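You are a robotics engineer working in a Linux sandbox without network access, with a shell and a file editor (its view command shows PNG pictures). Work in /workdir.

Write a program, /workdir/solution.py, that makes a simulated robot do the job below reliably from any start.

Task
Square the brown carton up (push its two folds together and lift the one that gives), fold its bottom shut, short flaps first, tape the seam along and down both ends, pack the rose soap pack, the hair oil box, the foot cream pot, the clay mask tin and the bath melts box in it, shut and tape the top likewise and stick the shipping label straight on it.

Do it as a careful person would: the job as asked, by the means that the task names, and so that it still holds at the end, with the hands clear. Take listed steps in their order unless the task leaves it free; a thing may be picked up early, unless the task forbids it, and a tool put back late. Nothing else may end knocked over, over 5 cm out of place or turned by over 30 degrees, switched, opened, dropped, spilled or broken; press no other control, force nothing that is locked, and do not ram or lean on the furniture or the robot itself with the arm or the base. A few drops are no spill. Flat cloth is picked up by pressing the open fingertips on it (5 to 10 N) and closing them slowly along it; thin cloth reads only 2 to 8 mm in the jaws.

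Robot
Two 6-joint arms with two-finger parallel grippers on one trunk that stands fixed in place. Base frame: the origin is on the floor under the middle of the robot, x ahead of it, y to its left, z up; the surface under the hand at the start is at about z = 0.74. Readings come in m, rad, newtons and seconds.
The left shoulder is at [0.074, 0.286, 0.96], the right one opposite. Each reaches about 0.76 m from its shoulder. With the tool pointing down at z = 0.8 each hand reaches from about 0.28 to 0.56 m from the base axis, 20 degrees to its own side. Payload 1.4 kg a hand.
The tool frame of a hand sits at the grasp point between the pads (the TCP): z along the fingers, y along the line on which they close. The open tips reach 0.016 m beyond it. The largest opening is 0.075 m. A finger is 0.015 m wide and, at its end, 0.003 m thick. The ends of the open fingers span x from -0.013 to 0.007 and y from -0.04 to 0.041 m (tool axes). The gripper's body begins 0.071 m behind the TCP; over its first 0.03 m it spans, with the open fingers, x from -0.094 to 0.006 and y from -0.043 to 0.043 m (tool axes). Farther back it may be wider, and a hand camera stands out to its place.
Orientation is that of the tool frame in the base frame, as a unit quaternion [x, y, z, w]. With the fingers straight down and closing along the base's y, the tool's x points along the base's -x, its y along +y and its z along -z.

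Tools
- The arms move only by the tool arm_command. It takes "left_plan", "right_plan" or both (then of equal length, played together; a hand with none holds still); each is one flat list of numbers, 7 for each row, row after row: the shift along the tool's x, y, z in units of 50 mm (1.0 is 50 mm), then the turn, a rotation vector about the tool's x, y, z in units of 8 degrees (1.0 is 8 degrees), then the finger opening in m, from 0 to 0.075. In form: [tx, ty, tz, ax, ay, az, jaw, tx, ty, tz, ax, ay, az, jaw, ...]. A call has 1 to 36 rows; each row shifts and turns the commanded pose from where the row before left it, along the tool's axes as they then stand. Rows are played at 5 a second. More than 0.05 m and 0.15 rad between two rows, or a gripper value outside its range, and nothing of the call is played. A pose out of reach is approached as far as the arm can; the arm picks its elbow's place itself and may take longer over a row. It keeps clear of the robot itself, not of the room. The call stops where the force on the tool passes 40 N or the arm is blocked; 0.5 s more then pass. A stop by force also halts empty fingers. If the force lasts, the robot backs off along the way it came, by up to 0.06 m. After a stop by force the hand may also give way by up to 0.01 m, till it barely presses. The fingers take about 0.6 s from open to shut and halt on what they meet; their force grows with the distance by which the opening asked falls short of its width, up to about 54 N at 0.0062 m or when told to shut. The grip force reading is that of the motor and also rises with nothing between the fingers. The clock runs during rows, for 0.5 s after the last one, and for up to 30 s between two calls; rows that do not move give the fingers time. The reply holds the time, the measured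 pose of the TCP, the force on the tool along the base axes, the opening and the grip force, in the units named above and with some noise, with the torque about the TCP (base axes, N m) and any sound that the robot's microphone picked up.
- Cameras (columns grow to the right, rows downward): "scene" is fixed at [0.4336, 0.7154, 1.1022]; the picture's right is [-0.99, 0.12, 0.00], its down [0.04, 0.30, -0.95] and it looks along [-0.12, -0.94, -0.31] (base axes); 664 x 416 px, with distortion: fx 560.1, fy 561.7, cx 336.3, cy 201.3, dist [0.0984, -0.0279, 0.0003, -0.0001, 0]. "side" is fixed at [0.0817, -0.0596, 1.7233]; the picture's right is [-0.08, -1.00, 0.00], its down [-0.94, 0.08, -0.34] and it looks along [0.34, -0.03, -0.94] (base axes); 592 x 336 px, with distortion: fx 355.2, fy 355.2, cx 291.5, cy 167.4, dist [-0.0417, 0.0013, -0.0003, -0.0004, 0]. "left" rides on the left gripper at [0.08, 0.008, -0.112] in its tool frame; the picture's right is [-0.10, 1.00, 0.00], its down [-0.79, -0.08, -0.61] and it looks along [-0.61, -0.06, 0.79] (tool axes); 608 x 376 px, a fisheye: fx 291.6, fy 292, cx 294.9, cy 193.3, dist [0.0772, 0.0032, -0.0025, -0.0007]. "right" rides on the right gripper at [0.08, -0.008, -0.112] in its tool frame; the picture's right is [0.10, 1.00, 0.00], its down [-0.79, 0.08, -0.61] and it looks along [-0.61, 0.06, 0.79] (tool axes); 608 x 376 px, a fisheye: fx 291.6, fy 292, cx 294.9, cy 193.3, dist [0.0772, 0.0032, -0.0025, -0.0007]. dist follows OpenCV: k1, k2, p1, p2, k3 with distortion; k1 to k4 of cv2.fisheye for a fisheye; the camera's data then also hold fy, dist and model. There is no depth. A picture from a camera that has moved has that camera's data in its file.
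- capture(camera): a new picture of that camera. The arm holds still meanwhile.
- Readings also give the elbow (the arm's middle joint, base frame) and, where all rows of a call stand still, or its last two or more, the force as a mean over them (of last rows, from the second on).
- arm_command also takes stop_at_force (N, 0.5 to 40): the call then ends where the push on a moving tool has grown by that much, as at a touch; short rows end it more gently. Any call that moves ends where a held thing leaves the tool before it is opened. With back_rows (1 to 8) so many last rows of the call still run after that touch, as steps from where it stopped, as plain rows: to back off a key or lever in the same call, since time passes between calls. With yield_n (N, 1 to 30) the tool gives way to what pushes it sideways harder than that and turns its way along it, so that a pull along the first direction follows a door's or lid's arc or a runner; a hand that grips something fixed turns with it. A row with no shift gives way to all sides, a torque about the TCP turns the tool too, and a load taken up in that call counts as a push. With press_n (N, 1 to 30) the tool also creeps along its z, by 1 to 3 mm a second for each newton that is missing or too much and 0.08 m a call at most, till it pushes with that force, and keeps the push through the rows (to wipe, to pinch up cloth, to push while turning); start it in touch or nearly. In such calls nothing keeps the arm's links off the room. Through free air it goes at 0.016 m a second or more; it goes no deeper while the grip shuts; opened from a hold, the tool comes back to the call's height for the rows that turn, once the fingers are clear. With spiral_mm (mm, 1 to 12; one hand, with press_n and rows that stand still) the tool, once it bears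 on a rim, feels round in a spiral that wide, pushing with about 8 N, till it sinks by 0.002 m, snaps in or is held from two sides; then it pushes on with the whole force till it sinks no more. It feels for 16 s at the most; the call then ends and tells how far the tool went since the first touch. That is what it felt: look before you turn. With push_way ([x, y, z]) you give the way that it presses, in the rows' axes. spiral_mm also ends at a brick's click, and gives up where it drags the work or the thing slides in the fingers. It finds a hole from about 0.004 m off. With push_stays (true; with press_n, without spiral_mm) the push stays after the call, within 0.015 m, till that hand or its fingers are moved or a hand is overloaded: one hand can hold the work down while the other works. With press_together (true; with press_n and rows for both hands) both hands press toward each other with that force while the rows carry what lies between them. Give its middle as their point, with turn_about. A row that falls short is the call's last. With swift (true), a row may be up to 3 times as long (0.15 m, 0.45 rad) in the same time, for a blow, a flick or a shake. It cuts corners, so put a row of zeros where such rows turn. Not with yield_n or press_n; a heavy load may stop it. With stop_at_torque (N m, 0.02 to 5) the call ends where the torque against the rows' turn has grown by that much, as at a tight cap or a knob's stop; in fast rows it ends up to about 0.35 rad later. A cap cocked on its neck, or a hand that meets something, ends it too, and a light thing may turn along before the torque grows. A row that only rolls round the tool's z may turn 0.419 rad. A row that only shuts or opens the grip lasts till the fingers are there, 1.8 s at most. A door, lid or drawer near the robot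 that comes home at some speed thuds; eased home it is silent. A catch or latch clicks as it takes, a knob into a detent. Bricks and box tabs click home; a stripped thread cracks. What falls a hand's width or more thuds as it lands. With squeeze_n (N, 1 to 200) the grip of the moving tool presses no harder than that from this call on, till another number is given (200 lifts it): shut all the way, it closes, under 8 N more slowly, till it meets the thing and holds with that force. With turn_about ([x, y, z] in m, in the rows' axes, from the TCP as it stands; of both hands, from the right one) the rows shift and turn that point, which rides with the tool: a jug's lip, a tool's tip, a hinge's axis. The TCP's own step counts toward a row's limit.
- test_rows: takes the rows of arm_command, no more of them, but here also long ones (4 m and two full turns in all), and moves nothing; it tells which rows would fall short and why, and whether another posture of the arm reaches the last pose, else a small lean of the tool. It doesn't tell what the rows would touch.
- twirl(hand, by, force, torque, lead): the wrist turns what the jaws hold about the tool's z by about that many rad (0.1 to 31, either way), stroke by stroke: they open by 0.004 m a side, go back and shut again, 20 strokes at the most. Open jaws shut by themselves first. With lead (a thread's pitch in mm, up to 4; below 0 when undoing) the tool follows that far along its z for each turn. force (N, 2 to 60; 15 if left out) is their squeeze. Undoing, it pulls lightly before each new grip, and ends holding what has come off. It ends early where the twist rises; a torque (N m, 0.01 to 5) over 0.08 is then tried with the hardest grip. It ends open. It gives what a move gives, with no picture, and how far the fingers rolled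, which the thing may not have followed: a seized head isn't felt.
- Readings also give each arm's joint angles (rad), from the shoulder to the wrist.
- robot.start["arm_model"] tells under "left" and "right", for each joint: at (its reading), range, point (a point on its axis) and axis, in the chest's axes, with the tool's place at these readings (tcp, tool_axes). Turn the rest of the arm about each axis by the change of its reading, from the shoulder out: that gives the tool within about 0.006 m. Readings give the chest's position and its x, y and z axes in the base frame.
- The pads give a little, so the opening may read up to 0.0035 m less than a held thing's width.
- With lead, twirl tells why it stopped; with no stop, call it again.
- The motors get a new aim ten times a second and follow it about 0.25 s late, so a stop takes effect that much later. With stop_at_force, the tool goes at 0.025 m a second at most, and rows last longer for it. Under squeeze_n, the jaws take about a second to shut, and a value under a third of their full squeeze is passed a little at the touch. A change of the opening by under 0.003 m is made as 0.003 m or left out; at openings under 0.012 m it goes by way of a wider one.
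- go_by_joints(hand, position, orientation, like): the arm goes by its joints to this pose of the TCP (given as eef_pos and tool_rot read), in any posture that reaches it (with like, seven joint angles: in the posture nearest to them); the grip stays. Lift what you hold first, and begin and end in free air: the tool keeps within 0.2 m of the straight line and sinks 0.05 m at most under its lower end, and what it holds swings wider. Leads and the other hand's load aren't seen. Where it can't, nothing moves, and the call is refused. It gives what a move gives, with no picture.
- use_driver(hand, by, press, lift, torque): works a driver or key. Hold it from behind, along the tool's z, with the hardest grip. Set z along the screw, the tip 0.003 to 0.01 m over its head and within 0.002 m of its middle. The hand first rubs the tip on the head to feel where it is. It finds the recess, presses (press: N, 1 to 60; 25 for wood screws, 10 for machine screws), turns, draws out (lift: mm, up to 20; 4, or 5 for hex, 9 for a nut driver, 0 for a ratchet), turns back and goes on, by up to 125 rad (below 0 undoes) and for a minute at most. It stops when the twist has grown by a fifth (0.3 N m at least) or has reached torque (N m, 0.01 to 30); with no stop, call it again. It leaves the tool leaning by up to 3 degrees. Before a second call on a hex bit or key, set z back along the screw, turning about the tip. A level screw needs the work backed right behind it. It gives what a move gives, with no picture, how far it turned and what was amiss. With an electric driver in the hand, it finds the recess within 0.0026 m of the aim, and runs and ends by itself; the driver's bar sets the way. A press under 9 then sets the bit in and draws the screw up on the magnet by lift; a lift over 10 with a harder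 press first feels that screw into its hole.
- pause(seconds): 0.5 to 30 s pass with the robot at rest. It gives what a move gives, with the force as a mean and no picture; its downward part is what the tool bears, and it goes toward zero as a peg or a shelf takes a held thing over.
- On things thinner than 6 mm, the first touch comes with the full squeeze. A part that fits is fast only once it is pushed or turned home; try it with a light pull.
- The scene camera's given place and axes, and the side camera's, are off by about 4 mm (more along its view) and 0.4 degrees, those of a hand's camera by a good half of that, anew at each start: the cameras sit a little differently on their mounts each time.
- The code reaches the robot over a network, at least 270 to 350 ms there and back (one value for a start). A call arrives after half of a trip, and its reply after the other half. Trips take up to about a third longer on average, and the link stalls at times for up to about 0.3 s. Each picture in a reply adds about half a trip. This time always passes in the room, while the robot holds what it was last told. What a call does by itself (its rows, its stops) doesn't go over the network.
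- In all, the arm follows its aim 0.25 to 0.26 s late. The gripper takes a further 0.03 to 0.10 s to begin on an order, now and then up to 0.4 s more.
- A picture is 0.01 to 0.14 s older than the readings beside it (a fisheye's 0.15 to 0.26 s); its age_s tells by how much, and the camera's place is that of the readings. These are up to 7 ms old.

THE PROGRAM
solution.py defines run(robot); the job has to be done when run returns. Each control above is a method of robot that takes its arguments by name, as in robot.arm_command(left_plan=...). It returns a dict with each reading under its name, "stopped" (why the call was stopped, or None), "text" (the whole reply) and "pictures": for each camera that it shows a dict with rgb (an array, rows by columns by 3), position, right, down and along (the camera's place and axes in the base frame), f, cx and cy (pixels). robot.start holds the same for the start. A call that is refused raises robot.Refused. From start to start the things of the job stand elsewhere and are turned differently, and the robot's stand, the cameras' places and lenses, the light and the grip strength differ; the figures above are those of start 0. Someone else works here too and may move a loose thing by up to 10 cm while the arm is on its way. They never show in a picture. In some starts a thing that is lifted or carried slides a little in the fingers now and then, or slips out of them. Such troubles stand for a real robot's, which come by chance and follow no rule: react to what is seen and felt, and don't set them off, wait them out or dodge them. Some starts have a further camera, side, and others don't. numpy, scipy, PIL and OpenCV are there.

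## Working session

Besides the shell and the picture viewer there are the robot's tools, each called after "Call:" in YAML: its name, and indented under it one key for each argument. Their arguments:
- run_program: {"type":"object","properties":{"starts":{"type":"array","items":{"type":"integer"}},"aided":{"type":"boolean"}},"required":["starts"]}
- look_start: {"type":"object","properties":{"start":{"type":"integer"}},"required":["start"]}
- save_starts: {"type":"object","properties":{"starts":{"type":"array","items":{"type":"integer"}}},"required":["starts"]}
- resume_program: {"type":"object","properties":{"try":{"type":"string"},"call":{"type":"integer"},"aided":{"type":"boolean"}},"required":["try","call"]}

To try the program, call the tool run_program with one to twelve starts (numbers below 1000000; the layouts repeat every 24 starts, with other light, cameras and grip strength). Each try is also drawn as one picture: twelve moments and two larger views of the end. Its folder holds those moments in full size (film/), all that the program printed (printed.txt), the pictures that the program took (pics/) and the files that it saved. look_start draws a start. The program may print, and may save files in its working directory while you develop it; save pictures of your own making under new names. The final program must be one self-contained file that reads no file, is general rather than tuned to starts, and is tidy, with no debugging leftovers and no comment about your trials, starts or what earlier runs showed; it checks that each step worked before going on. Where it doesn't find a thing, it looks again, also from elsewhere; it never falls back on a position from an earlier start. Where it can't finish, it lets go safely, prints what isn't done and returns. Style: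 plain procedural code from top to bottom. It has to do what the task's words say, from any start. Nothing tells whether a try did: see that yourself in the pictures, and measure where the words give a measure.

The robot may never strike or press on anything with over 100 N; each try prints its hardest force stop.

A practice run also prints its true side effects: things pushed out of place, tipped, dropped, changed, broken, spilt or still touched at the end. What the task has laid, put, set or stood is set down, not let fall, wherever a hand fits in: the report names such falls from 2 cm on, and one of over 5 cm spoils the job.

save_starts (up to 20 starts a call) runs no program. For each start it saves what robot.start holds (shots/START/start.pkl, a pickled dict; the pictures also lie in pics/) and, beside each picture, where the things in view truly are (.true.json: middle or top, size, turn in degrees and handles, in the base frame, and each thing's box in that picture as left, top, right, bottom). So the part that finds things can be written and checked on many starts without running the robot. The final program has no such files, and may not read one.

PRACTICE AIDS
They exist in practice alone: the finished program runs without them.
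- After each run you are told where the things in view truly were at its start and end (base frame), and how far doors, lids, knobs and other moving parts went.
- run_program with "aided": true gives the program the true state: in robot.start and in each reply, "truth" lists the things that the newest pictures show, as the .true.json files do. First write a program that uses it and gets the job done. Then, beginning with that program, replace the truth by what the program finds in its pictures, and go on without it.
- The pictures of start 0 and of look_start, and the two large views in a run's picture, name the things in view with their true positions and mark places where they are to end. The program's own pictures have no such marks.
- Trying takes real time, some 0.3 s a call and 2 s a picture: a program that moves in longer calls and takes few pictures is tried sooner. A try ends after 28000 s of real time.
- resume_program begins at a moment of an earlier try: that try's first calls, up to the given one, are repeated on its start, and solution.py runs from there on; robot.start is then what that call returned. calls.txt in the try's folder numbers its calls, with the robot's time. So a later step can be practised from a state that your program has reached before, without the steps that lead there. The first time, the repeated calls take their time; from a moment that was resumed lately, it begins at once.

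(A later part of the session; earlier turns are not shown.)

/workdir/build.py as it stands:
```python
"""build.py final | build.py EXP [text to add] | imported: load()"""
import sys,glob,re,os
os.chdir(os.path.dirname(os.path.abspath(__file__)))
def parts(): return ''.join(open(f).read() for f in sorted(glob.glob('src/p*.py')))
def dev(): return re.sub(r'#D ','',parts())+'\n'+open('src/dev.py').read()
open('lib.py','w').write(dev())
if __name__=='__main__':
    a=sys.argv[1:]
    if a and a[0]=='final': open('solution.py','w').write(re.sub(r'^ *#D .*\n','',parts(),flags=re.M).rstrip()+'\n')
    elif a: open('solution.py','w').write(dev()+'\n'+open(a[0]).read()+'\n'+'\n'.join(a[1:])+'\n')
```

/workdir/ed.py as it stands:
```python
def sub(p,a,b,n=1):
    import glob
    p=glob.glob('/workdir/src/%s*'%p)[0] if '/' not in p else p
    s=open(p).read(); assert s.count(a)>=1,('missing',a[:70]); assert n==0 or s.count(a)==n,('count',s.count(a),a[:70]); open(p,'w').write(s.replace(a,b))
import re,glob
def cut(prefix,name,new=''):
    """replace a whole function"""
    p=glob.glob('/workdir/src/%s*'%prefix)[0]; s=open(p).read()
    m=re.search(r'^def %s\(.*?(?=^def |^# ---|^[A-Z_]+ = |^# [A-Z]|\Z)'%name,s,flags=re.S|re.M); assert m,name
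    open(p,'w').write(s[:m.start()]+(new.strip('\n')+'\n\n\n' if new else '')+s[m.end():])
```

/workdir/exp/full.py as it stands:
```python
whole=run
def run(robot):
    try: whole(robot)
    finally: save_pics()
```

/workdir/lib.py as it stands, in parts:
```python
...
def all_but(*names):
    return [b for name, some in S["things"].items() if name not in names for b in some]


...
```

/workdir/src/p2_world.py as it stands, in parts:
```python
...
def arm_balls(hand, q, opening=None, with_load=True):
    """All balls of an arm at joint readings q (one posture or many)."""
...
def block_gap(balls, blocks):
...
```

```bash
cd /workdir; cat src/p6_things.py; sleep 120; cat tmp/dry.txt | tail -n +7
```

```text
# ------------------------------------------------------ the things of the job

# Colours are lists of (tone over that of the table, spread).
CARD = [((-0.4, 0.125, 0.155), (0.7, 0.055, 0.11))]
WOOD = [((-0.1, 0, 0.02), (0.45, 0.05, 0.08))]
TEAL = [((-0.6, -0.62, -0.14), (0.6, 0.2, 0.1))]
TAPE = [((-0.5, 0.25, 0.4), (0.6, 0.1, 0.16))]
PAPER = [((0.28, -0.07, -0.16), (0.5, 0.06, 0.09))]
SLATE = [((-1.2, -0.11, -0.2), (0.4, 0.07, 0.1))]
# Size, whether round, and colours.
GOODS = {
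    "rose soap pack": ((0.078, 0.05, 0.028), False, [((0.1, 0.07, -0.17), (0.6, 0.06, 0.07)),
                                                     ((-0.7, 0.45, -0.25), (0.6, 0.2, 0.12))]),
    "hair oil box": ((0.092, 0.034, 0.034), False, [((-0.15, 0.07, 0.45), (0.7, 0.09, 0.16)),
                                                    ((-1.25, 0.23, 0.21), (0.35, 0.06, 0.09))]),
    "foot cream pot": ((0.05, 0.05, 0.038), True, [((0.3, -0.07, -0.18), (0.4, 0.06, 0.09)),
                                                   ((-0.4, -0.07, -0.1), (0.2, 0.03, 0.04))]),
    "clay mask tin": ((0.054, 0.054, 0.028), True, [((-0.5, -0.39, 0.08), (0.6, 0.12, 0.13))]),
    "bath melts box": ((0.056, 0.046, 0.036), False, [((-0.4, -0.22, -0.39), (0.8, 0.07, 0.11))])}
GUN_HEIGHT = TABLE + 0.03


def lying_frame(x, y, yaw, shear):
    """The middle of a carton whose near wall lies on the table at (x, y)."""
    middle = HALF_WIDTH * np.array([cos(shear), 0, sin(shear)]) + BOARD * Z
    return flat(x, y, yaw, TABLE) @ frame(middle, turn(X, 90))


def flat_carton(x, y, yaw):
    """Two layers of board, each of a short and a long panel with their flaps."""
    blocks = []
    for start, end, low, slope in ((-0.105, 0.105, 0, 0), (0.105, 0.255, 0, 2),
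                                   (-0.105, 0.045, 0.004, 2), (0.045, 0.255, 0.009, 0)):
        panel = flat(x, y, yaw, TABLE) @ frame([start, 0, low], turn(Y, -slope))
        reach = HALF_HEIGHT + FLAP - 0.002 * slope
        blocks.append(block((0, end - start), (-reach, reach), (0, BOARD), panel))
    return blocks


def good_blocks(name, x, y, yaw, z=TABLE):
    (length, across, height), is_round, _ = GOODS[name]
    return [block((-length / 2, length / 2), (-across / 2, across / 2), (0, height),
                  flat(x, y, yaw, z), is_round)]


def feeder_blocks(x, y, yaw):
    """The label at (x, y), with its length along the heading, and the feeder under it."""
    T = flat(x, y, yaw, TABLE)
    return [block((-0.057, 0.057), (-0.038, 0.038), (0.0748, 0.0754), T),
            block((-0.022, 0.085), (-0.06, 0.06), (0, 0.074), T)]


def gun_blocks(x, y, yaw):
    """Roll, handle and roller of the tape gun that lies with its roller at (x, y)."""
    T = flat(x, y, yaw, GUN_HEIGHT)
    return [block((-0.157, -0.049), (0.006, 0.114), (-0.024, 0.024), T, True),
            block((-0.29, -0.163), (0.0205, 0.0425), (-0.016, 0.018), T),
            block((-0.012, 0.012), (-0.012, 0.012), (-0.024, 0.024), T, True)]


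def card_blocks(x, y, yaw):
    """The instruction card that leans at the back of the table, and the room behind it."""
    T = flat(x, y, yaw, TABLE)
    return [block((0, 0.003), (-0.21, 0.21), (0, 0.3), T @ frame(R=turn(Y, 27))),
            block((0.01, 0.3), (-0.21, 0.21), (0, 0.02), T)]


def room_blocks(edge, right, left):
    """The shelf to the right of the table, and what may lie on the next table to its left."""
    return [block((-0.5, 1.2), (-1.2, right - 0.015), (0, 1.05)),
            block((edge + 0.05, 1.2), (left + 0.07, 1.2), (0, TABLE + 0.05))]


def ring(x, y, z, along, across, n=10):
    angles = np.arange(n) * 360 / n
    return np.c_[x + along * cos(angles), y + across * sin(angles), np.full(n, z)]


def look_of(name):
    """A thing's shape, its coloured parts, and the headings (from, to, step) it may have."""
    if name == "carton":
        return flat_carton, [(filling(flat_carton(0, 0, 0)[2:]), CARD, 1)], (-130, -45, 12)
    if name == "card":
        before = np.vstack([grid([-0.02], np.linspace(-0.2, 0.2, 7), [TABLE]),
                            grid([0, 0.03], [-0.24, 0.24], [TABLE])])
        return (lambda x, y, yaw: card_blocks(x, y, yaw)[:1],
                [(filling(card_blocks(0, 0, 0)[:1], 5), PAPER, 0.7), (before, WOOD, 0.3)],
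                (-30, 31, 10))
    if name == "gun":
        top = GUN_HEIGHT + 0.024
        return gun_blocks, [(filling(gun_blocks(0, 0, 0)[1:2], 3), TEAL, 0.4),
                            (ring(-0.103, 0.06, top, 0.022, 0.022, 6), TEAL, 0.3),
                            (ring(-0.103, 0.06, top, 0.046, 0.046), TAPE, 0.3)], (-50, 70, 10)
    if name == "label":
        label, feeder = feeder_blocks(0, 0, 0)
        return (lambda x, y, yaw: feeder_blocks(x, y, yaw)[:1],
                [(filling([label]), PAPER, 0.5), (filling([feeder], 3), SLATE + PAPER, 0.3),
                 (ring(0.03, 0, TABLE + 0.02, 0.05, 0.05), SLATE, 0.2)], (-60, 70, 15))
    (length, across, height), is_round, colours = GOODS[name]
    around = ring(0, 0, TABLE, 0.6 * length + 0.025, 0.6 * across + 0.025)
    body = filling(good_blocks(name, 0, 0, 0), 3)
    if is_round:
        body = np.vstack([ring(0, 0, TABLE + height, r * length, r * length, 8) for r in (0.2, 0.42)])
    return (lambda x, y, yaw: good_blocks(name, x, y, yaw), [(body, colours, 0.65), (around, WOOD, 0.35)],
            (0, 1, 0) if is_round else (0, 180, 30))


def locate(name, pics, xs, ys, count=3):
    """The best place of a thing within ranges of x and y, and how well it fits there."""
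    shape, parts, (first, last, step) = look_of(name)
    cover = [b for other, some in S["things"].items() if other != name for b in some]
    middle = np.mean([T[:3, 3] for T, _, _ in shape(0, 0, 0)], 0)

    def taken(places):
        return block_gap(put(flat(*places.T), np.array([[*middle, 0.017]])), cover) < 0

    pitch = 0.02 if name in GOODS else 0.03
    places = grid(np.arange(*xs, pitch), np.arange(*ys, pitch), np.arange(first, last, step or 1))
    places, best = places[~taken(places) | taken(places).all()], (-1.0, None)
    starts = search(pics, parts, places, (pitch, pitch, step), count)
    if last == 180:
        (x, y, yaw), colour = starts[0]
        starts += [((x + along * cos(yaw), y + along * sin(yaw), yaw + more), colour)
                   for along, more in ((0, -22), (0, 22), (0, 90), (0.012, 0), (-0.012, 0))]
    elif name in GOODS:
        starts += [(starts[0][0] + off, starts[0][1]) for off in ring(0, 0, 0, 0.014, 0.014, 4)]
    for place, colour in starts:
        place, share, _ = fit(pics, shape, place, (0.015, 0.015, step or 0.01), cover,
                              (12, 8, 5, 3, 2.5))
        odd = taken(place) if name in GOODS else not first - 8 < place[2] < last
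        quality = min(colour, 0.4) * 2.5 * share * (0.5 if odd else 1)
        best = max(best, (quality, place), key=lambda each: each[0])
    return best[1], best[0]


def table_edge(pics):
    """How far ahead the table begins."""
    xs = np.arange(0.1, 0.5, 0.004)
    lines = grid(xs, np.arange(-0.5, 0.15, 0.02), [TABLE]).reshape(len(xs), -1, 3)
    wood = colour_scores(pics, [likeness(pic, WOOD) for pic in pics], lines)
    return xs[np.argmax(wood[4:] - wood[:-4] + 0.5 * wood[4:] - xs[:-4] - wood[:-4]) + 2]


def table_side(pics, xs, ys):
    """At which of some ys, which run outward, the table ends."""
    lines = grid(ys, xs, [TABLE])[:, [1, 0, 2]].reshape(len(ys), -1, 3)
    wood = colour_scores(pics, [likeness(pic, WOOD) for pic in pics], lines)
    beyond = np.maximum.accumulate(wood[::-1])[::-1]
    return ys[np.argmax((wood[:-4] + 0.04) / (beyond[4:] + 0.04)) + 2]


def remember(name, place):
    whole = {"label": feeder_blocks, "card": card_blocks}.get(name, look_of(name)[0])
    S["places"][name], S["things"][name] = place, whole(*place)


6 t=1006  p:oil 0.017 sh-l, p:mask 0.017 sh-l | grip_gun rroom-2; let_gun_go rroom-3
7 t=1033  p:soap 0.005 sh-r, p:oil 0.018 sh-l, p:melts 0.017 sh-r | crack_open l:cream-4; take_good rspare6
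8 t=993  p:oil 0.009 sh-r, p:melts 0.010 sh-l | lean_over l:mask-1
9 t=992  g:oil 0.009 dr-r, p:soap 0.018 sh-l, p:oil 0.015 sh-r | 
10 t=986  p:soap 0.016 sh-l, p:melts 0.015 sh-l | crack_open l:mask1; lean_over l:mask0
11 t=1003  p:mask 0.018 sh-l, p:melts 0.017 sh-l | crack_open l:cream-5 rspare0; lean_over rspare1
12 t=965  p:melts 0.017 sh-l | 
13 t=1086  g:melts 0.012 sh-r, g:cream 0.013 sh-r, p:soap 0.014 sh-l, p:oil 0.014 sh-l, p:cream 0.000 sh-l, p:melts 0.018 sh-l | set_down r:label-2; lean_over l:melts-3; stand_up lframe-2; hold_lid l:label-4
14 t=1002  p:soap 0.018 sh-l, p:oil 0.015 sh-l | 
15 t=959  g:melts 0.018 sh-l, g:cream 0.014 dr-l, p:soap 0.004 sh-l | drag_good lframe-5; lean_over l:label2; stand_up lframe-2
16 t=1007  p:soap 0.018 sh-l, p:oil 0.018 sh-l, p:melts 0.018 sh-r | take_good rspare6
17 t=1025  g:melts 0.013 sh-r, g:mask 0.014 sh-r, p:soap 0.018 sh-l, p:cream 0.009 sh-l | lean_over l:soap-2; stand_up lframe-3; hold_lid lspare2; lay_tape lspare4
18 t=952  p:melts 0.009 sh-r | 
```

```bash
cd /workdir; cat > e1.py <<'EOF'
from ed import sub,cut
sub('p9d_', """    left, found = arm_balls("left", q, 0.0), []
""", """    left, found = arm_balls("left", q, 0.0), []
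    room = np.minimum(0.2 * room, block_gap(left, all_but("carton")) + 0.005)
""")
sub('p9d_', "score = np.min([0.2 * room, ball_gap", "score = np.min([room, ball_gap")
EOF
sleep 100; cat tmp/dry.txt | tail -n +20; python3 e1.py; grep -n "def all_but" -A4 src/*.py; python3 build.py; OMP_NUM_THREADS=1 python3 dry.py 13 4
```

```text
19 t=1065  g:melts 0.018 sh-r, g:mask 0.018 sh-r, p:oil 0.014 sh-l, p:cream 0.008 sh-l | 
20 t=1055  p:oil 0.017 sh-l, p:mask 0.018 sh-l, p:melts 0.018 sh-l | grip_gun rroom-1; let_gun_go rroom-1; take_good rspare4; pack_good rspare5; tape_left_wall arms23
21 t=989  p:oil 0.018 sh-l, p:melts 0.018 sh-l | crack_open l:mask0; grip_gun rroom-3; let_gun_go rroom-3
22 t=1058  g:melts 0.008 sh-r, g:mask 0.012 sh-r, g:oil 0.014 dr-l, p:soap 0.018 sh-l, p:oil 0.013 sh-l | take_good l:label-3; shift_gun rspare6; let_gun_go rspare6
23 t=1115  g:melts 0.013 sh-r, p:soap 0.017 sh-l, p:oil 0.008 sh-l, p:cream 0.008 sh-l, p:mask 0.014 dr-l, p:mask 0.016 sh-l | crack_open l:mask-7; lean_over l:mask-4; stand_up lspare0
src/p8_track.py:34:def all_but(*names):
src/p8_track.py-35-    return [b for name, some in S["things"].items() if name not in names for b in some]
src/p8_track.py-36-
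src/p8_track.py-37-
src/p8_track.py-38-def look_at(hand, target, away=0.2):
13 t=1086  g:melts 0.012 sh-r, g:cream 0.013 sh-r, p:soap 0.014 sh-l, p:oil 0.014 sh-l, p:cream 0.000 sh-l, p:melts 0.018 sh-l | set_down r:label-2; lean_over l:melts-3; stand_up lframe-2; hold_lid l:label-4
4 t=1060  g:melts 0.000 pu-1, g:oil 0.017 dr-l, p:oil 0.017 sh-l, p:mask 0.007 sh-l, p:melts 0.008 sh-r | take_good l:label1; fold_far_flap lframe-4; press_down lframe-8
```

```bash
cd /workdir; python3 build.py exp/full.py
```

```text
(no output)
```

Call:
run_program:
  starts: [28,37,65,49,51,54,56,58,60,62,63,66]
  aided: true

```text
start 28: the program ran to its end; ended at 1776 s after 978 calls; force stops 0; side effects: none; picture: runs/110_start28/film.png
truly, at the start (base frame, m): brown carton middle [0.425, -0.255, 0.742], turned -90.0 degrees; rose soap pack middle [0.322, 0.071, 0.754], turned 162.0 degrees; brown carton inside top [0.383, -0.255, 0.818], turned -90.0 degrees; hair oil box middle [0.45, 0.06, 0.757], turned 96.0 degrees; foot cream pot middle [0.307, -0.035, 0.759], turned 71.0 degrees; clay mask tin middle [0.439, -0.099, 0.754], turned 64.0 degrees; bath melts box middle [0.675, -0.049, 0.758], turned -158.0 degrees; shipping label middle [0.54, 0.015, 0.815], turned -90.0 degrees; purple face cloth middle [0.352, 0.284, 0.768], its own corners [[0.375, 0.397, 0.743], [0.411, 0.28, 0.745], [0.318, 0.17, 0.743], [0.416, 0.302, 0.786]], 21% lying open; brown carton left bottom flap middle [0.343, -0.225, 0.748], turned to 0.0 degrees (shut 90.0, open 0.0); brown carton front bottom flap middle [0.339, -0.255, 0.742], turned to 0.0 degrees (shut 90.0, open 0.0); brown carton left wall middle [0.425, -0.225, 0.748], turned to 2.0 degrees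 (shut 90.0, open 0.0); brown carton back bottom flap middle [0.339, -0.405, 0.751], turned to 0.0 degrees (shut 90.0, open 0.0); brown carton left top flap middle [0.507, -0.225, 0.748], turned to 0.0 degrees (shut 90.0, open 0.0); brown carton back wall middle [0.425, -0.405, 0.751], turned to 178.0 degrees (shut 90.0, open 0.0); brown carton front top flap middle [0.511, -0.255, 0.742], turned to 0.0 degrees (shut 90.0, open 0.0)
truly, at the end (base frame, m): brown carton middle [0.489, -0.225, 0.79], turned -61.0 degrees; shipping label middle [0.394, -0.279, 0.84], turned -151.0 degrees; brown carton back top flap middle [0.39, -0.283, 0.838], turned to 90.2 degrees (shut 90.0, open 0.0); brown carton back wall middle [0.356, -0.302, 0.79], turned to 90.6 degrees (shut 90.0, open 0.0); brown carton right top flap middle [0.456, -0.324, 0.834], turned to 90.0 degrees (shut 90.0, open 0.0); purple face cloth middle [0.352, 0.284, 0.768], its own corners [[0.375, 0.397, 0.743], [0.411, 0.28, 0.745], [0.318, 0.17, 0.743], [0.416, 0.302, 0.786]], 21% lying open; brown carton left top flap middle [0.389, -0.204, 0.834], turned to 90.0 degrees (shut 90.0, open 0.0); brown carton front top flap middle [0.456, -0.244, 0.838], turned to 90.3 degrees (shut 90.0, open 0.0); brown carton right wall middle [0.475, -0.357, 0.79], turned to 89.4 degrees (shut 90.0, open 0.0); brown carton back bottom flap middle [0.39, -0.283, 0.742], turned to 90.1 degrees (shut 90.0, open 0.0); brown carton left wall middle [0.37, -0.171, 0.79], turned to 89.4 degrees (shut 90.0, open 0.0); brown carton left bottom flap middle [0.389, -0.204, 0.745], turned to 89.7 degrees (shut 90.0, open 0.0); teal tape gun middle [0.459, -0.63, 0.769], turned 11.0 degrees
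truly, parts that move: brown carton left bottom flap turns from 90 (shut) to 0 (open) degrees: 0 at the start, -0.3 to 134.1 on the way, 89.7 at the end; brown carton front bottom flap turns from 90 (shut) to 0 (open) degrees: 0 at the start, -4.1 to 90.3 on the way, 90 at the end; brown carton left wall turns from 90 (shut) to 0 (open) degrees: 2 at the start, 2 to 104.2 on the way, 89.4 at the end; brown carton back bottom flap turns from 90 (shut) to 0 (open) degrees: 0 at the start, -15.4 to 90.3 on the way, 90.1 at the end; brown carton left top flap turns from 90 (shut) to 0 (open) degrees: 0 at the start, -71.3 to 122.3 on the way, 90 at the end; brown carton back wall turns from 90 (shut) to 0 (open) degrees: 178 at the start, 46.4 to 178 on the way, 90.6 at the end; brown carton front top flap turns from 90 (shut) to 0 (open) degrees: 0 at the start, -38.5 to 90.3 on the way, 90.3 at the end; brown carton right bottom flap turns from 90 (shut) to 0 (open) degrees: -0 at the start, -0 to 128.5 on the way, 89.7 at the end
Trouble: the clay mask tin has been moved to a tight place.
The carton is packed, sealed and labelled.

start 37: the program ran to its end; ended at 1970 s after 1097 calls; force stops 1, the hardest at 42 N; side effects: none; picture: runs/110_start37/film.png
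truly, at the start (base frame, m): brown carton middle [0.325, -0.255, 0.742], turned -90.0 degrees; rose soap pack middle [0.238, 0.093, 0.754], turned -129.0 degrees; brown carton inside top [0.283, -0.255, 0.818], turned -90.0 degrees; hair oil box middle [0.363, 0.101, 0.757], turned -93.0 degrees; foot cream pot middle [0.404, -0.108, 0.759], turned 154.0 degrees; clay mask tin middle [0.241, -0.004, 0.754], turned 39.0 degrees; bath melts box middle [0.582, -0.062, 0.758], turned -176.0 degrees; shipping label middle [0.44, 0.015, 0.815], turned -90.0 degrees; purple face cloth middle [0.252, 0.284, 0.768], its own corners [[0.275, 0.397, 0.743], [0.311, 0.28, 0.745], [0.218, 0.17, 0.743], [0.316, 0.302, 0.786]], 21% lying open; brown carton left wall middle [0.325, -0.225, 0.748], turned to 2.0 degrees (shut 90.0, open 0.0); brown carton left bottom flap middle [0.243, -0.225, 0.748], turned to 0.0 degrees (shut 90.0, open 0.0); brown carton front bottom flap middle [0.239, -0.255, 0.742], turned to 0.0 degrees (shut 90.0, open 0.0); brown carton left top flap middle [0.407, -0.225, 0.748], turned to 0.0 degrees (shut 90.0, open 0.0); brown carton front top flap middle [0.411, -0.255, 0.742], turned to 0.0 degrees (shut 90.0, open 0.0); blue sleep shorts middle [0.507, 0.256, 0.772], its own corners (two of the hem, then the upper outer ends) [[0.555, 0.216, 0.741], [0.535, 0.326, 0.741], [0.558, 0.343, 0.766], [0.598, 0.213, 0.745]], the middle of its top edge [0.515, 0.341, 0.785], 19% lying open; brown carton back wall middle [0.325, -0.405, 0.751], turned to 178.0 degrees (shut 90.0, open 0.0)
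truly, at the end (base frame, m): brown carton middle [0.516, -0.201, 0.79], turned -59.0 degrees; shipping label middle [0.427, -0.267, 0.842], turned -148.0 degrees; purple face cloth middle [0.252, 0.284, 0.768], its own corners [[0.275, 0.397, 0.743], [0.311, 0.28, 0.745], [0.218, 0.17, 0.743], [0.316, 0.302, 0.786]], 21% lying open; brown carton back top flap middle [0.421, -0.266, 0.84], turned to 87.7 degrees (shut 90.0, open 0.0); brown carton back wall middle [0.388, -0.286, 0.79], turned to 92.1 degrees (shut 90.0, open 0.0); brown carton right top flap middle [0.487, -0.303, 0.834], turned to 89.6 degrees (shut 90.0, open 0.0); brown carton left top flap middle [0.417, -0.184, 0.834], turned to 89.6 degrees (shut 90.0, open 0.0); teal tape gun middle [0.355, -0.63, 0.769], turned 10.0 degrees; brown carton front top flap middle [0.484, -0.221, 0.84], turned to 86.8 degrees (shut 90.0, open 0.0); brown carton right wall middle [0.508, -0.335, 0.79], turned to 87.9 degrees (shut 90.0, open 0.0); brown carton left wall middle [0.396, -0.152, 0.79], turned to 87.9 degrees (shut 90.0, open 0.0); blue sleep shorts middle [0.507, 0.256, 0.772], its own corners (two of the hem, then the upper outer ends) [[0.555, 0.216, 0.741], [0.535, 0.326, 0.741], [0.558, 0.343, 0.766], [0.598, 0.213, 0.745]], the middle of its top edge [0.515, 0.341, 0.785], 19% lying open; brown carton left bottom flap middle [0.417, -0.184, 0.745], turned to 89.7 degrees (shut 90.0, open 0.0)
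truly, parts that move: brown carton left wall turns from 90 (shut) to 0 (open) degrees: 2 at the start, 2 to 101.7 on the way, 87.9 at the end; brown carton left bottom flap turns from 90 (shut) to 0 (open) degrees: 0 at the start, -0.5 to 126.1 on the way, 89.7 at the end; brown carton front bottom flap turns from 90 (shut) to 0 (open) degrees: 0 at the start, -1.6 to 90.3 on the way, 90 at the end; brown carton left top flap turns from 90 (shut) to 0 (open) degrees: 0 at the start, -68.2 to 126.6 on the way, 89.6 at the end; brown carton front top flap turns from 90 (shut) to 0 (open) degrees: 0 at the start, -32.7 to 90.3 on the way, 86.8 at the end; brown carton back wall turns from 90 (shut) to 0 (open) degrees: 178 at the start, 46.1 to 178 on the way, 92.1 at the end; brown carton back bottom flap turns from 90 (shut) to 0 (open) degrees: 0 at the start, -25.1 to 90.3 on the way, 90 at the end; brown carton right bottom flap turns from 90 (shut) to 0 (open) degrees: -0 at the start, -2.2 to 133.6 on the way, 89.7 at the end
Trouble: the carton is not seen.
Trouble: the carton is not seen.
Trouble: the carton is not seen.
Trouble: the bath melts box has been moved to a tight place.
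The carton is packed, sealed and labelled.

start 65: the program ran to its end; ended at 1860 s after 1001 calls; force stops 0; side effects: none; picture: runs/110_start65/film.png
truly, at the start (base frame, m): brown carton middle [0.311, -0.263, 0.742], turned -98.0 degrees; rose soap pack middle [0.304, -0.029, 0.754], turned -73.0 degrees; brown carton inside top [0.27, -0.257, 0.818], turned -98.0 degrees; hair oil box middle [0.368, 0.089, 0.757], turned -26.0 degrees; foot cream pot middle [0.221, 0.026, 0.759], turned 176.0 degrees; clay mask tin middle [0.366, -0.117, 0.754], turned -179.0 degrees; bath melts box middle [0.497, -0.186, 0.758], turned -1.0 degrees; shipping label middle [0.459, -0.049, 0.815], turned -106.0 degrees; purple face cloth middle [0.252, 0.284, 0.768], its own corners [[0.275, 0.397, 0.743], [0.311, 0.28, 0.745], [0.218, 0.17, 0.743], [0.316, 0.302, 0.786]], 21% lying open; brown carton back wall middle [0.289, -0.412, 0.751], turned to 178.0 degrees (shut 90.0, open 0.0); brown carton back top flap middle [0.375, -0.424, 0.751], turned to 0.0 degrees (shut 90.0, open 0.0); brown carton back bottom flap middle [0.204, -0.399, 0.751], turned to 0.0 degrees (shut 90.0, open 0.0); brown carton left wall middle [0.316, -0.234, 0.748], turned to 2.0 degrees (shut 90.0, open 0.0); brown carton front top flap middle [0.397, -0.276, 0.742], turned to 0.0 degrees (shut 90.0, open 0.0); blue sleep shorts middle [0.507, 0.256, 0.772], its own corners (two of the hem, then the upper outer ends) [[0.555, 0.216, 0.741], [0.535, 0.326, 0.741], [0.558, 0.343, 0.766], [0.598, 0.213, 0.745]], the middle of its top edge [0.515, 0.341, 0.785], 19% lying open; brown carton front bottom flap middle [0.226, -0.251, 0.742], turned to 0.0 degrees (shut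 90.0, open 0.0)
truly, at the end (base frame, m): brown carton middle [0.47, -0.225, 0.79], turned -55.0 degrees; shipping label middle [0.381, -0.288, 0.84], turned -145.0 degrees; brown carton back top flap middle [0.376, -0.293, 0.838], turned to 90.0 degrees (shut 90.0, open 0.0); brown carton back wall middle [0.345, -0.315, 0.79], turned to 91.0 degrees (shut 90.0, open 0.0); brown carton right top flap middle [0.446, -0.327, 0.834], turned to 89.7 degrees (shut 90.0, open 0.0); purple face cloth middle [0.252, 0.284, 0.768], its own corners [[0.275, 0.397, 0.743], [0.311, 0.28, 0.745], [0.218, 0.17, 0.743], [0.316, 0.302, 0.786]], 21% lying open; brown carton left top flap middle [0.368, -0.213, 0.834], turned to 89.7 degrees (shut 90.0, open 0.0); brown carton front top flap middle [0.438, -0.247, 0.838], turned to 90.0 degrees (shut 90.0, open 0.0); brown carton right wall middle [0.468, -0.358, 0.79], turned to 89.0 degrees (shut 90.0, open 0.0); brown carton left wall middle [0.346, -0.182, 0.79], turned to 89.0 degrees (shut 90.0, open 0.0); teal tape gun middle [0.341, -0.634, 0.769], turned 9.0 degrees; brown carton left bottom flap middle [0.368, -0.213, 0.745], turned to 89.7 degrees (shut 90.0, open 0.0); blue sleep shorts middle [0.491, 0.245, 0.769], its own corners (two of the hem, then the upper outer ends) [[0.53, 0.18, 0.741], [0.536, 0.323, 0.741], [0.562, 0.333, 0.765], [0.58, 0.158, 0.745]], the middle of its top edge [0.527, 0.32, 0.784], 21% lying open
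truly, parts that move: brown carton back wall turns from 90 (shut) to 0 (open) degrees: 178 at the start, 45 to 178 on the way, 91 at the end; brown carton back top flap turns from 90 (shut) to 0 (open) degrees: 0 at the start, -15.3 to 90.3 on the way, 90 at the end; brown carton back bottom flap turns from 90 (shut) to 0 (open) degrees: 0 at the start, -27.2 to 90.3 on the way, 90 at the end; brown carton left wall turns from 90 (shut) to 0 (open) degrees: 2 at the start, 2 to 134.9 on the way, 89 at the end; brown carton front top flap turns from 90 (shut) to 0 (open) degrees: 0 at the start, -35.9 to 90.3 on the way, 90 at the end; brown carton front bottom flap turns from 90 (shut) to 0 (open) degrees: 0 at the start, -1.6 to 90.3 on the way, 90 at the end; brown carton left top flap turns from 90 (shut) to 0 (open) degrees: 0 at the start, -68.2 to 127.8 on the way, 89.7 at the end; brown carton left bottom flap turns from 90 (shut) to 0 (open) degrees: 0 at the start, -0.8 to 129.6 on the way, 89.7 at the end
Trouble: the bath melts box has been moved to a tight place.
Trouble: the bath melts box has been moved to a tight place.
Trouble: the bath melts box has been moved to a tight place.
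The carton is packed, sealed and labelled.

start 49: the program ran to its end; ended at 1053 s after 582 calls; force stops 0; side effects: none; picture: runs/110_start49/film.png
truly, at the start (base frame, m): brown carton middle [0.475, -0.184, 0.742], turned -90.0 degrees; rose soap pack middle [0.413, 0.121, 0.754], turned -18.0 degrees; brown carton inside top [0.433, -0.184, 0.818], turned -90.0 degrees; hair oil box middle [0.563, 0.181, 0.757], turned -88.0 degrees; foot cream pot middle [0.393, 0.012, 0.759], turned 24.0 degrees; clay mask tin middle [0.549, 0.028, 0.754], turned 32.0 degrees; bath melts box middle [0.726, -0.135, 0.758], turned -122.0 degrees; shipping label middle [0.662, 0.093, 0.815], turned -101.0 degrees; brown carton left bottom flap middle [0.392, -0.154, 0.748], turned to 0.0 degrees (shut 90.0, open 0.0); brown carton front bottom flap middle [0.389, -0.184, 0.742], turned to 0.0 degrees (shut 90.0, open 0.0); brown carton left wall middle [0.475, -0.154, 0.748], turned to 2.0 degrees (shut 90.0, open 0.0); purple face cloth middle [0.452, 0.384, 0.768], its own corners [[0.475, 0.497, 0.743], [0.511, 0.38, 0.745], [0.418, 0.27, 0.743], [0.516, 0.402, 0.786]], 21% lying open; brown carton back bottom flap middle [0.388, -0.334, 0.751], turned to 0.0 degrees (shut 90.0, open 0.0); brown carton back wall middle [0.475, -0.334, 0.751], turned to 178.0 degrees (shut 90.0, open 0.0); brown carton right bottom flap middle [0.392, -0.364, 0.744], turned to -0.0 degrees (shut 90.0, open 0.0); brown carton left top flap middle [0.557, -0.154, 0.748], turned to 0.0 degrees (shut 90.0, open 0.0)
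truly, at the end (base frame, m): brown carton middle [0.493, -0.325, 0.864], turned -50.0 degrees; rose soap pack middle [0.413, 0.121, 0.754], turned -18.0 degrees; brown carton inside top [0.552, -0.275, 0.906], turned -50.0 degrees; hair oil box middle [0.563, 0.181, 0.757], turned -88.0 degrees; foot cream pot middle [0.393, 0.012, 0.759], turned 24.0 degrees; clay mask tin middle [0.549, 0.028, 0.754], turned 32.0 degrees; bath melts box middle [0.481, 0.193, 0.758], turned -102.0 degrees; shipping label middle [0.662, 0.093, 0.815], turned -101.0 degrees; brown carton front bottom flap middle [0.522, -0.3, 0.912], turned to 90.0 degrees (shut 90.0, open 0.0); purple face cloth middle [0.452, 0.384, 0.768], its own corners [[0.475, 0.497, 0.743], [0.511, 0.38, 0.745], [0.418, 0.27, 0.743], [0.516, 0.402, 0.786]], 21% lying open; brown carton left bottom flap middle [0.508, -0.224, 0.908], turned to 89.7 degrees (shut 90.0, open 0.0); brown carton front top flap middle [0.493, -0.325, 0.778], turned to -0.3 degrees (shut 90.0, open 0.0); brown carton left wall middle [0.483, -0.194, 0.864], turned to 89.2 degrees (shut 90.0, open 0.0); brown carton right bottom flap middle [0.597, -0.328, 0.908], turned to 89.7 degrees (shut 90.0, open 0.0); brown carton back bottom flap middle [0.582, -0.251, 0.912], turned to 90.0 degrees (shut 90.0, open 0.0); brown carton left top flap middle [0.483, -0.194, 0.782], turned to -0.0 degrees (shut 90.0, open 0.0)
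truly, parts that move: brown carton left bottom flap turns from 90 (shut) to 0 (open) degrees: 0 at the start, 0 to 129.1 on the way, 89.7 at the end; brown carton front bottom flap turns from 90 (shut) to 0 (open) degrees: 0 at the start, -1.7 to 90.3 on the way, 90 at the end; brown carton left wall turns from 90 (shut) to 0 (open) degrees: 2 at the start, 2 to 103.3 on the way, 89.2 at the end; brown carton back bottom flap turns from 90 (shut) to 0 (open) degrees: 0 at the start, -16.3 to 90.3 on the way, 90 at the end; brown carton back wall turns from 90 (shut) to 0 (open) degrees: 178 at the start, 46.8 to 178 on the way, 90.8 at the end; brown carton right bottom flap turns from 90 (shut) to 0 (open) degrees: -0 at the start, -0 to 127.4 on the way, 89.7 at the end; brown carton left top flap turns from 90 (shut) to 0 (open) degrees: 0 at the start, 0 to 0 on the way, -0 at the end; brown carton front top flap turns from 90 (shut) to 0 (open) degrees: 0 at the start, -1.1 to 1.5 on the way, -0.3 at the end
Trouble: the bath melts box has been moved to a tight place.
Trouble: the tape does not hold the seam.
Trouble: the tape does not hold the seam.
Trouble: the long flaps do not stay down.
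Trouble: the long flaps do not stay down.
Not done: tape the bottom, turn the carton over, open its top, pack the rose soap pack, pack the hair oil box, pack the foot cream pot, pack the clay mask tin, pack the bath melts box, fold the short top flaps, fold the long top flaps, tape the top, stick the label on, put the tape gun back, draw the hands back.

start 51: the program ran to its end; ended at 1693 s after 950 calls; force stops 0; side effects: none; picture: runs/110_start51/film.png
truly, at the start (base frame, m): brown carton middle [0.375, -0.105, 0.742], turned -90.0 degrees; rose soap pack middle [0.257, 0.204, 0.754], turned 66.0 degrees; brown carton inside top [0.333, -0.105, 0.818], turned -90.0 degrees; hair oil box middle [0.394, 0.24, 0.757], turned -119.0 degrees; foot cream pot middle [0.347, 0.14, 0.759], turned 87.0 degrees; clay mask tin middle [0.451, 0.057, 0.754], turned 37.0 degrees; bath melts box middle [0.544, 0.042, 0.758], turned -46.0 degrees; shipping label middle [0.523, 0.182, 0.815], turned -78.0 degrees; brown carton left bottom flap middle [0.293, -0.075, 0.748], turned to 0.0 degrees (shut 90.0, open 0.0); brown carton front bottom flap middle [0.289, -0.105, 0.742], turned to 0.0 degrees (shut 90.0, open 0.0); brown carton left wall middle [0.375, -0.075, 0.748], turned to 2.0 degrees (shut 90.0, open 0.0); brown carton back bottom flap middle [0.289, -0.255, 0.751], turned to 0.0 degrees (shut 90.0, open 0.0); brown carton left top flap middle [0.457, -0.075, 0.748], turned to 0.0 degrees (shut 90.0, open 0.0); brown carton back wall middle [0.375, -0.255, 0.751], turned to 178.0 degrees (shut 90.0, open 0.0); brown carton front top flap middle [0.461, -0.105, 0.742], turned to 0.0 degrees (shut 90.0, open 0.0); brown carton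 back top flap middle [0.461, -0.255, 0.751], turned to 0.0 degrees (shut 90.0, open 0.0)
truly, at the end (base frame, m): brown carton middle [0.496, -0.167, 0.79], turned -62.0 degrees; shipping label middle [0.398, -0.218, 0.84], turned -152.0 degrees; purple face cloth middle [0.302, 0.434, 0.768], its own corners [[0.325, 0.547, 0.743], [0.361, 0.43, 0.745], [0.268, 0.32, 0.743], [0.366, 0.452, 0.786]], 21% lying open; brown carton back top flap middle [0.395, -0.222, 0.838], turned to 90.3 degrees (shut 90.0, open 0.0); brown carton back wall middle [0.361, -0.24, 0.79], turned to 90.6 degrees (shut 90.0, open 0.0); teal tape gun middle [0.406, -0.442, 0.769], turned 14.0 degrees; brown carton right top flap middle [0.461, -0.264, 0.834], turned to 90.0 degrees (shut 90.0, open 0.0); brown carton right wall middle [0.479, -0.298, 0.79], turned to 89.4 degrees (shut 90.0, open 0.0); brown carton left top flap middle [0.397, -0.143, 0.834], turned to 90.0 degrees (shut 90.0, open 0.0); brown carton front top flap middle [0.463, -0.185, 0.838], turned to 90.2 degrees (shut 90.0, open 0.0); brown carton back bottom flap middle [0.395, -0.222, 0.742], turned to 90.0 degrees (shut 90.0, open 0.0); sponge middle [0.28, -0.75, 0.856]; blue sleep shorts middle [0.557, 0.406, 0.772], its own corners (two of the hem, then the upper outer ends) [[0.605, 0.366, 0.741], [0.585, 0.476, 0.741], [0.608, 0.493, 0.766], [0.648, 0.363, 0.745]], the middle of its top edge [0.565, 0.491, 0.785], 19% lying open; brown carton left wall middle [0.379, -0.109, 0.79], turned to 89.4 degrees (shut 90.0, open 0.0); brown carton left bottom flap middle [0.397, -0.143, 0.745], turned to 89.7 degrees (shut 90.0, open 0.0); brown carton front bottom flap middle [0.463, -0.185, 0.742], turned to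 90.0 degrees (shut 90.0, open 0.0)
truly, parts that move: brown carton left bottom flap turns from 90 (shut) to 0 (open) degrees: 0 at the start, -0.1 to 126.2 on the way, 89.7 at the end; brown carton front bottom flap turns from 90 (shut) to 0 (open) degrees: 0 at the start, -1.9 to 90.3 on the way, 90 at the end; brown carton left wall turns from 90 (shut) to 0 (open) degrees: 2 at the start, 2 to 134.5 on the way, 89.4 at the end; brown carton back bottom flap turns from 90 (shut) to 0 (open) degrees: 0 at the start, -28.7 to 90.3 on the way, 90 at the end; brown carton left top flap turns from 90 (shut) to 0 (open) degrees: 0 at the start, -62.2 to 122.6 on the way, 90 at the end; brown carton back wall turns from 90 (shut) to 0 (open) degrees: 178 at the start, 45.5 to 178 on the way, 90.6 at the end; brown carton front top flap turns from 90 (shut) to 0 (open) degrees: 0 at the start, -34.2 to 90.3 on the way, 90.2 at the end; brown carton back top flap turns from 90 (shut) to 0 (open) degrees: 0 at the start, -15.7 to 90.3 on the way, 90.3 at the end
Trouble: the bath melts box has been moved to a tight place.
The carton is packed, sealed and labelled.

start 54: the program ran to its end; ended at 1722 s after 958 calls; force stops 0; side effects: none; picture: runs/110_start54/film.png
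truly, at the start (base frame, m): brown carton middle [0.525, -0.155, 0.742], turned -90.0 degrees; rose soap pack middle [0.443, 0.167, 0.754], turned 77.0 degrees; brown carton inside top [0.483, -0.155, 0.818], turned -90.0 degrees; hair oil box middle [0.535, 0.183, 0.757], turned 78.0 degrees; foot cream pot middle [0.4, -0.02, 0.759], turned -7.0 degrees; clay mask tin middle [0.543, 0.063, 0.754], turned 20.0 degrees; bath melts box middle [0.421, 0.079, 0.758], turned 4.0 degrees; shipping label middle [0.64, 0.115, 0.815], turned -90.0 degrees; purple face cloth middle [0.452, 0.384, 0.768], its own corners [[0.475, 0.497, 0.743], [0.511, 0.38, 0.745], [0.418, 0.27, 0.743], [0.516, 0.402, 0.786]], 21% lying open; brown carton left bottom flap middle [0.443, -0.125, 0.748], turned to 0.0 degrees (shut 90.0, open 0.0); brown carton front bottom flap middle [0.439, -0.155, 0.742], turned to 0.0 degrees (shut 90.0, open 0.0); brown carton back bottom flap middle [0.439, -0.305, 0.751], turned to 0.0 degrees (shut 90.0, open 0.0); brown carton left wall middle [0.525, -0.125, 0.748], turned to 2.0 degrees (shut 90.0, open 0.0); brown carton right bottom flap middle [0.443, -0.335, 0.744], turned to -0.0 degrees (shut 90.0, open 0.0); brown carton back wall middle [0.525, -0.305, 0.751], turned to 178.0 degrees (shut 90.0, open 0.0); brown carton right wall middle [0.525, -0.335, 0.744], turned to 2.0 degrees (shut 90.0, open 0.0)
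truly, at the end (base frame, m): brown carton middle [0.521, -0.212, 0.79], turned -64.0 degrees; shipping label middle [0.419, -0.263, 0.84], turned -154.0 degrees; brown carton back top flap middle [0.418, -0.264, 0.838], turned to 90.3 degrees (shut 90.0, open 0.0); brown carton back wall middle [0.384, -0.281, 0.79], turned to 90.6 degrees (shut 90.0, open 0.0); brown carton right top flap middle [0.483, -0.308, 0.834], turned to 90.0 degrees (shut 90.0, open 0.0); purple face cloth middle [0.452, 0.384, 0.768], its own corners [[0.475, 0.497, 0.743], [0.511, 0.38, 0.745], [0.418, 0.27, 0.743], [0.516, 0.402, 0.786]], 21% lying open; brown carton left top flap middle [0.422, -0.185, 0.834], turned to 90.0 degrees (shut 90.0, open 0.0); brown carton right wall middle [0.5, -0.343, 0.79], turned to 89.4 degrees (shut 90.0, open 0.0); brown carton front top flap middle [0.487, -0.229, 0.838], turned to 90.3 degrees (shut 90.0, open 0.0); brown carton back bottom flap middle [0.418, -0.264, 0.742], turned to 90.0 degrees (shut 90.0, open 0.0); brown carton left wall middle [0.405, -0.151, 0.79], turned to 89.4 degrees (shut 90.0, open 0.0); brown carton left bottom flap middle [0.422, -0.185, 0.745], turned to 89.7 degrees (shut 90.0, open 0.0); soap dish middle [0.1, -0.8, 0.852], turned 180.0 degrees; teal tape gun middle [0.563, -0.528, 0.769], turned 10.0 degrees
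truly, parts that move: brown carton left bottom flap turns from 90 (shut) to 0 (open) degrees: 0 at the start, 0 to 132.6 on the way, 89.7 at the end; brown carton front bottom flap turns from 90 (shut) to 0 (open) degrees: 0 at the start, -1.4 to 90.3 on the way, 90 at the end; brown carton back bottom flap turns from 90 (shut) to 0 (open) degrees: 0 at the start, -15.7 to 90.3 on the way, 90 at the end; brown carton left wall turns from 90 (shut) to 0 (open) degrees: 2 at the start, 2 to 106.4 on the way, 89.4 at the end; brown carton right bottom flap turns from 90 (shut) to 0 (open) degrees: -0 at the start, -0 to 127.9 on the way, 89.7 at the end; brown carton back wall turns from 90 (shut) to 0 (open) degrees: 178 at the start, 45.7 to 178 on the way, 90.6 at the end; brown carton right wall turns from 90 (shut) to 0 (open) degrees: 2 at the start, 2 to 134.3 on the way, 89.4 at the end; brown carton left top flap turns from 90 (shut) to 0 (open) degrees: 0 at the start, -72.3 to 120.8 on the way, 90 at the end
The carton is packed, sealed and labelled.

start 56: the program ran to its end; ended at 874 s after 464 calls; force stops 0; side effects: none; picture: runs/110_start56/film.png
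truly, at the start (base frame, m): brown carton middle [0.465, -0.113, 0.742], turned -82.0 degrees; rose soap pack middle [0.318, 0.181, 0.754], turned -160.0 degrees; brown carton inside top [0.423, -0.119, 0.818], turned -82.0 degrees; hair oil box middle [0.422, 0.209, 0.757], turned -107.0 degrees; foot cream pot middle [0.326, 0.073, 0.759], turned 12.0 degrees; clay mask tin middle [0.463, 0.077, 0.754], turned 104.0 degrees; bath melts box middle [0.712, 0.144, 0.758], turned 116.0 degrees; shipping label middle [0.514, 0.232, 0.815], turned -86.0 degrees; purple face cloth middle [0.352, 0.435, 0.768], its own corners [[0.375, 0.547, 0.743], [0.41, 0.43, 0.745], [0.318, 0.32, 0.743], [0.416, 0.452, 0.786]], 21% lying open; brown carton left bottom flap middle [0.379, -0.095, 0.748], turned to 0.0 degrees (shut 90.0, open 0.0); brown carton front bottom flap middle [0.379, -0.125, 0.742], turned to 0.0 degrees (shut 90.0, open 0.0); brown carton back bottom flap middle [0.4, -0.273, 0.751], turned to 0.0 degrees (shut 90.0, open 0.0); brown carton left wall middle [0.461, -0.083, 0.748], turned to 2.0 degrees (shut 90.0, open 0.0); brown carton right bottom flap middle [0.408, -0.303, 0.744], turned to -0.0 degrees (shut 90.0, open 0.0); brown carton back wall middle [0.485, -0.262, 0.751], turned to 178.0 degrees (shut 90.0, open 0.0); blue sleep shorts middle [0.607, 0.406, 0.772], its own corners (two of the hem, then the upper outer ends) [[0.655, 0.366, 0.741], [0.635, 0.476, 0.741], [0.658, 0.493, 0.766], [0.698, 0.363, 0.745]], the middle of its top edge [0.615, 0.491, 0.785], 19% lying open
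truly, at the end (base frame, m): brown carton middle [0.409, -0.318, 0.864], turned -57.0 degrees; rose soap pack middle [0.318, 0.181, 0.754], turned -160.0 degrees; brown carton inside top [0.473, -0.276, 0.906], turned -57.0 degrees; hair oil box middle [0.422, 0.209, 0.757], turned -107.0 degrees; foot cream pot middle [0.326, 0.073, 0.759], turned 12.0 degrees; clay mask tin middle [0.463, 0.077, 0.754], turned 104.0 degrees; bath melts box middle [0.712, 0.144, 0.758], turned 116.0 degrees; shipping label middle [0.514, 0.232, 0.815], turned -86.0 degrees; brown carton front bottom flap middle [0.441, -0.297, 0.912], turned to 90.2 degrees (shut 90.0, open 0.0); purple face cloth middle [0.352, 0.435, 0.768], its own corners [[0.375, 0.547, 0.743], [0.41, 0.43, 0.745], [0.318, 0.32, 0.743], [0.416, 0.452, 0.786]], 21% lying open; brown carton left bottom flap middle [0.436, -0.22, 0.908], turned to 89.9 degrees (shut 90.0, open 0.0); brown carton right bottom flap middle [0.511, -0.335, 0.908], turned to 89.9 degrees (shut 90.0, open 0.0); teal tape gun middle [0.398, -0.469, 0.769], turned 22.0 degrees; brown carton front top flap middle [0.409, -0.318, 0.778], turned to 1.3 degrees (shut 90.0, open 0.0); brown carton back bottom flap middle [0.507, -0.257, 0.912], turned to 90.2 degrees (shut 90.0, open 0.0); brown carton left wall middle [0.416, -0.187, 0.864], turned to 89.3 degrees (shut 90.0, open 0.0)
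truly, parts that move: brown carton left bottom flap turns from 90 (shut) to 0 (open) degrees: 0 at the start, 0 to 131 on the way, 89.9 at the end; brown carton front bottom flap turns from 90 (shut) to 0 (open) degrees: 0 at the start, -1.8 to 90.3 on the way, 90.2 at the end; brown carton back bottom flap turns from 90 (shut) to 0 (open) degrees: 0 at the start, -17 to 90.3 on the way, 90.2 at the end; brown carton left wall turns from 90 (shut) to 0 (open) degrees: 2 at the start, 2 to 104.7 on the way, 89.3 at the end; brown carton right bottom flap turns from 90 (shut) to 0 (open) degrees: -0 at the start, -0.4 to 129.1 on the way, 89.9 at the end; brown carton back wall turns from 90 (shut) to 0 (open) degrees: 178 at the start, 47.9 to 178 on the way, 90.7 at the end; brown carton left top flap turns from 90 (shut) to 0 (open) degrees: 0 at the start, 0 to 0 on the way, 0 at the end; brown carton front top flap turns from 90 (shut) to 0 (open) degrees: 0 at the start, 0 to 2.9 on the way, 1.3 at the end
Trouble: the tape does not hold the seam.
Trouble: the long flaps do not stay down.
Trouble: the long flaps do not stay down.
Trouble: the long flaps do not stay down.
Not done: tape the bottom, turn the carton over, open its top, pack the rose soap pack, pack the hair oil box, pack the foot cream pot, pack the clay mask tin, pack the bath melts box, fold the short top flaps, fold the long top flaps, tape the top, stick the label on, put the tape gun back, draw the hands back.

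start 58: the program ran to its end; ended at 1072 s after 566 calls; force stops 0; side effects: none; picture: runs/110_start58/film.png
truly, at the start (base frame, m): brown carton middle [0.425, -0.155, 0.742], turned -90.0 degrees; rose soap pack middle [0.346, 0.183, 0.754], turned -73.0 degrees; brown carton inside top [0.383, -0.155, 0.818], turned -90.0 degrees; hair oil box middle [0.415, 0.145, 0.757], turned -94.0 degrees; foot cream pot middle [0.288, 0.047, 0.759], turned 159.0 degrees; clay mask tin middle [0.437, 0.016, 0.754], turned 55.0 degrees; bath melts box middle [0.594, -0.121, 0.758], turned -72.0 degrees; shipping label middle [0.54, 0.115, 0.815], turned -90.0 degrees; purple face cloth middle [0.352, 0.384, 0.768], its own corners [[0.375, 0.497, 0.743], [0.411, 0.38, 0.745], [0.318, 0.27, 0.743], [0.416, 0.402, 0.786]], 21% lying open; brown carton left bottom flap middle [0.343, -0.125, 0.748], turned to 0.0 degrees (shut 90.0, open 0.0); brown carton front bottom flap middle [0.339, -0.155, 0.742], turned to 0.0 degrees (shut 90.0, open 0.0); brown carton back bottom flap middle [0.339, -0.305, 0.751], turned to 0.0 degrees (shut 90.0, open 0.0); brown carton left wall middle [0.425, -0.125, 0.748], turned to 2.0 degrees (shut 90.0, open 0.0); brown carton right bottom flap middle [0.343, -0.335, 0.744], turned to -0.0 degrees (shut 90.0, open 0.0); brown carton back wall middle [0.425, -0.305, 0.751], turned to 178.0 degrees (shut 90.0, open 0.0); brown carton right wall middle [0.425, -0.335, 0.744], turned to 2.0 degrees (shut 90.0, open 0.0)
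truly, at the end (base frame, m): brown carton middle [0.389, -0.309, 0.864], turned -50.0 degrees; rose soap pack middle [0.346, 0.183, 0.754], turned -73.0 degrees; brown carton inside top [0.447, -0.259, 0.906], turned -50.0 degrees; hair oil box middle [0.415, 0.145, 0.757], turned -94.0 degrees; foot cream pot middle [0.288, 0.047, 0.759], turned 159.0 degrees; clay mask tin middle [0.437, 0.03, 0.754], turned 56.0 degrees; bath melts box middle [0.594, -0.121, 0.758], turned -72.0 degrees; shipping label middle [0.54, 0.115, 0.815], turned -90.0 degrees; brown carton front bottom flap middle [0.418, -0.284, 0.912], turned to 89.9 degrees (shut 90.0, open 0.0); brown carton left bottom flap middle [0.403, -0.207, 0.908], turned to 89.7 degrees (shut 90.0, open 0.0); purple face cloth middle [0.352, 0.384, 0.768], its own corners [[0.375, 0.497, 0.743], [0.411, 0.38, 0.745], [0.318, 0.27, 0.743], [0.416, 0.402, 0.786]], 21% lying open; brown carton right bottom flap middle [0.492, -0.312, 0.908], turned to 89.7 degrees (shut 90.0, open 0.0); brown carton front top flap middle [0.389, -0.309, 0.778], turned to 0.1 degrees (shut 90.0, open 0.0); brown carton back bottom flap middle [0.477, -0.235, 0.912], turned to 89.9 degrees (shut 90.0, open 0.0); brown carton left wall middle [0.378, -0.178, 0.864], turned to 89.4 degrees (shut 90.0, open 0.0); teal tape gun middle [0.407, -0.487, 0.769], turned 26.0 degrees
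truly, parts that move: brown carton left bottom flap turns from 90 (shut) to 0 (open) degrees: 0 at the start, 0 to 125.9 on the way, 89.7 at the end; brown carton front bottom flap turns from 90 (shut) to 0 (open) degrees: 0 at the start, -1.9 to 90.3 on the way, 89.9 at the end; brown carton back bottom flap turns from 90 (shut) to 0 (open) degrees: 0 at the start, -14.5 to 90.3 on the way, 89.9 at the end; brown carton left wall turns from 90 (shut) to 0 (open) degrees: 2 at the start, 2 to 104.1 on the way, 89.4 at the end; brown carton right bottom flap turns from 90 (shut) to 0 (open) degrees: -0 at the start, -0.4 to 130.4 on the way, 89.7 at the end; brown carton back wall turns from 90 (shut) to 0 (open) degrees: 178 at the start, 46.5 to 178 on the way, 90.6 at the end; brown carton right wall turns from 90 (shut) to 0 (open) degrees: 2 at the start, 2 to 133.5 on the way, 89.4 at the end; brown carton right top flap turns from 90 (shut) to 0 (open) degrees: -0 at the start, -0 to -0 on the way, -0 at the end
Trouble: the tape does not hold the seam.
Trouble: the long flaps do not stay down.
Trouble: the tape does not hold the seam.
Trouble: the carton has been moved.
Not done: tape the bottom, turn the carton over, open its top, pack the rose soap pack, pack the hair oil box, pack the foot cream pot, pack the clay mask tin, pack the bath melts box, fold the short top flaps, fold the long top flaps, tape the top, stick the label on, put the tape gun back, draw the hands back.

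start 60: the program ran to its end; ended at 853 s after 468 calls; force stops 0; side effects: none; picture: runs/110_start60/film.png
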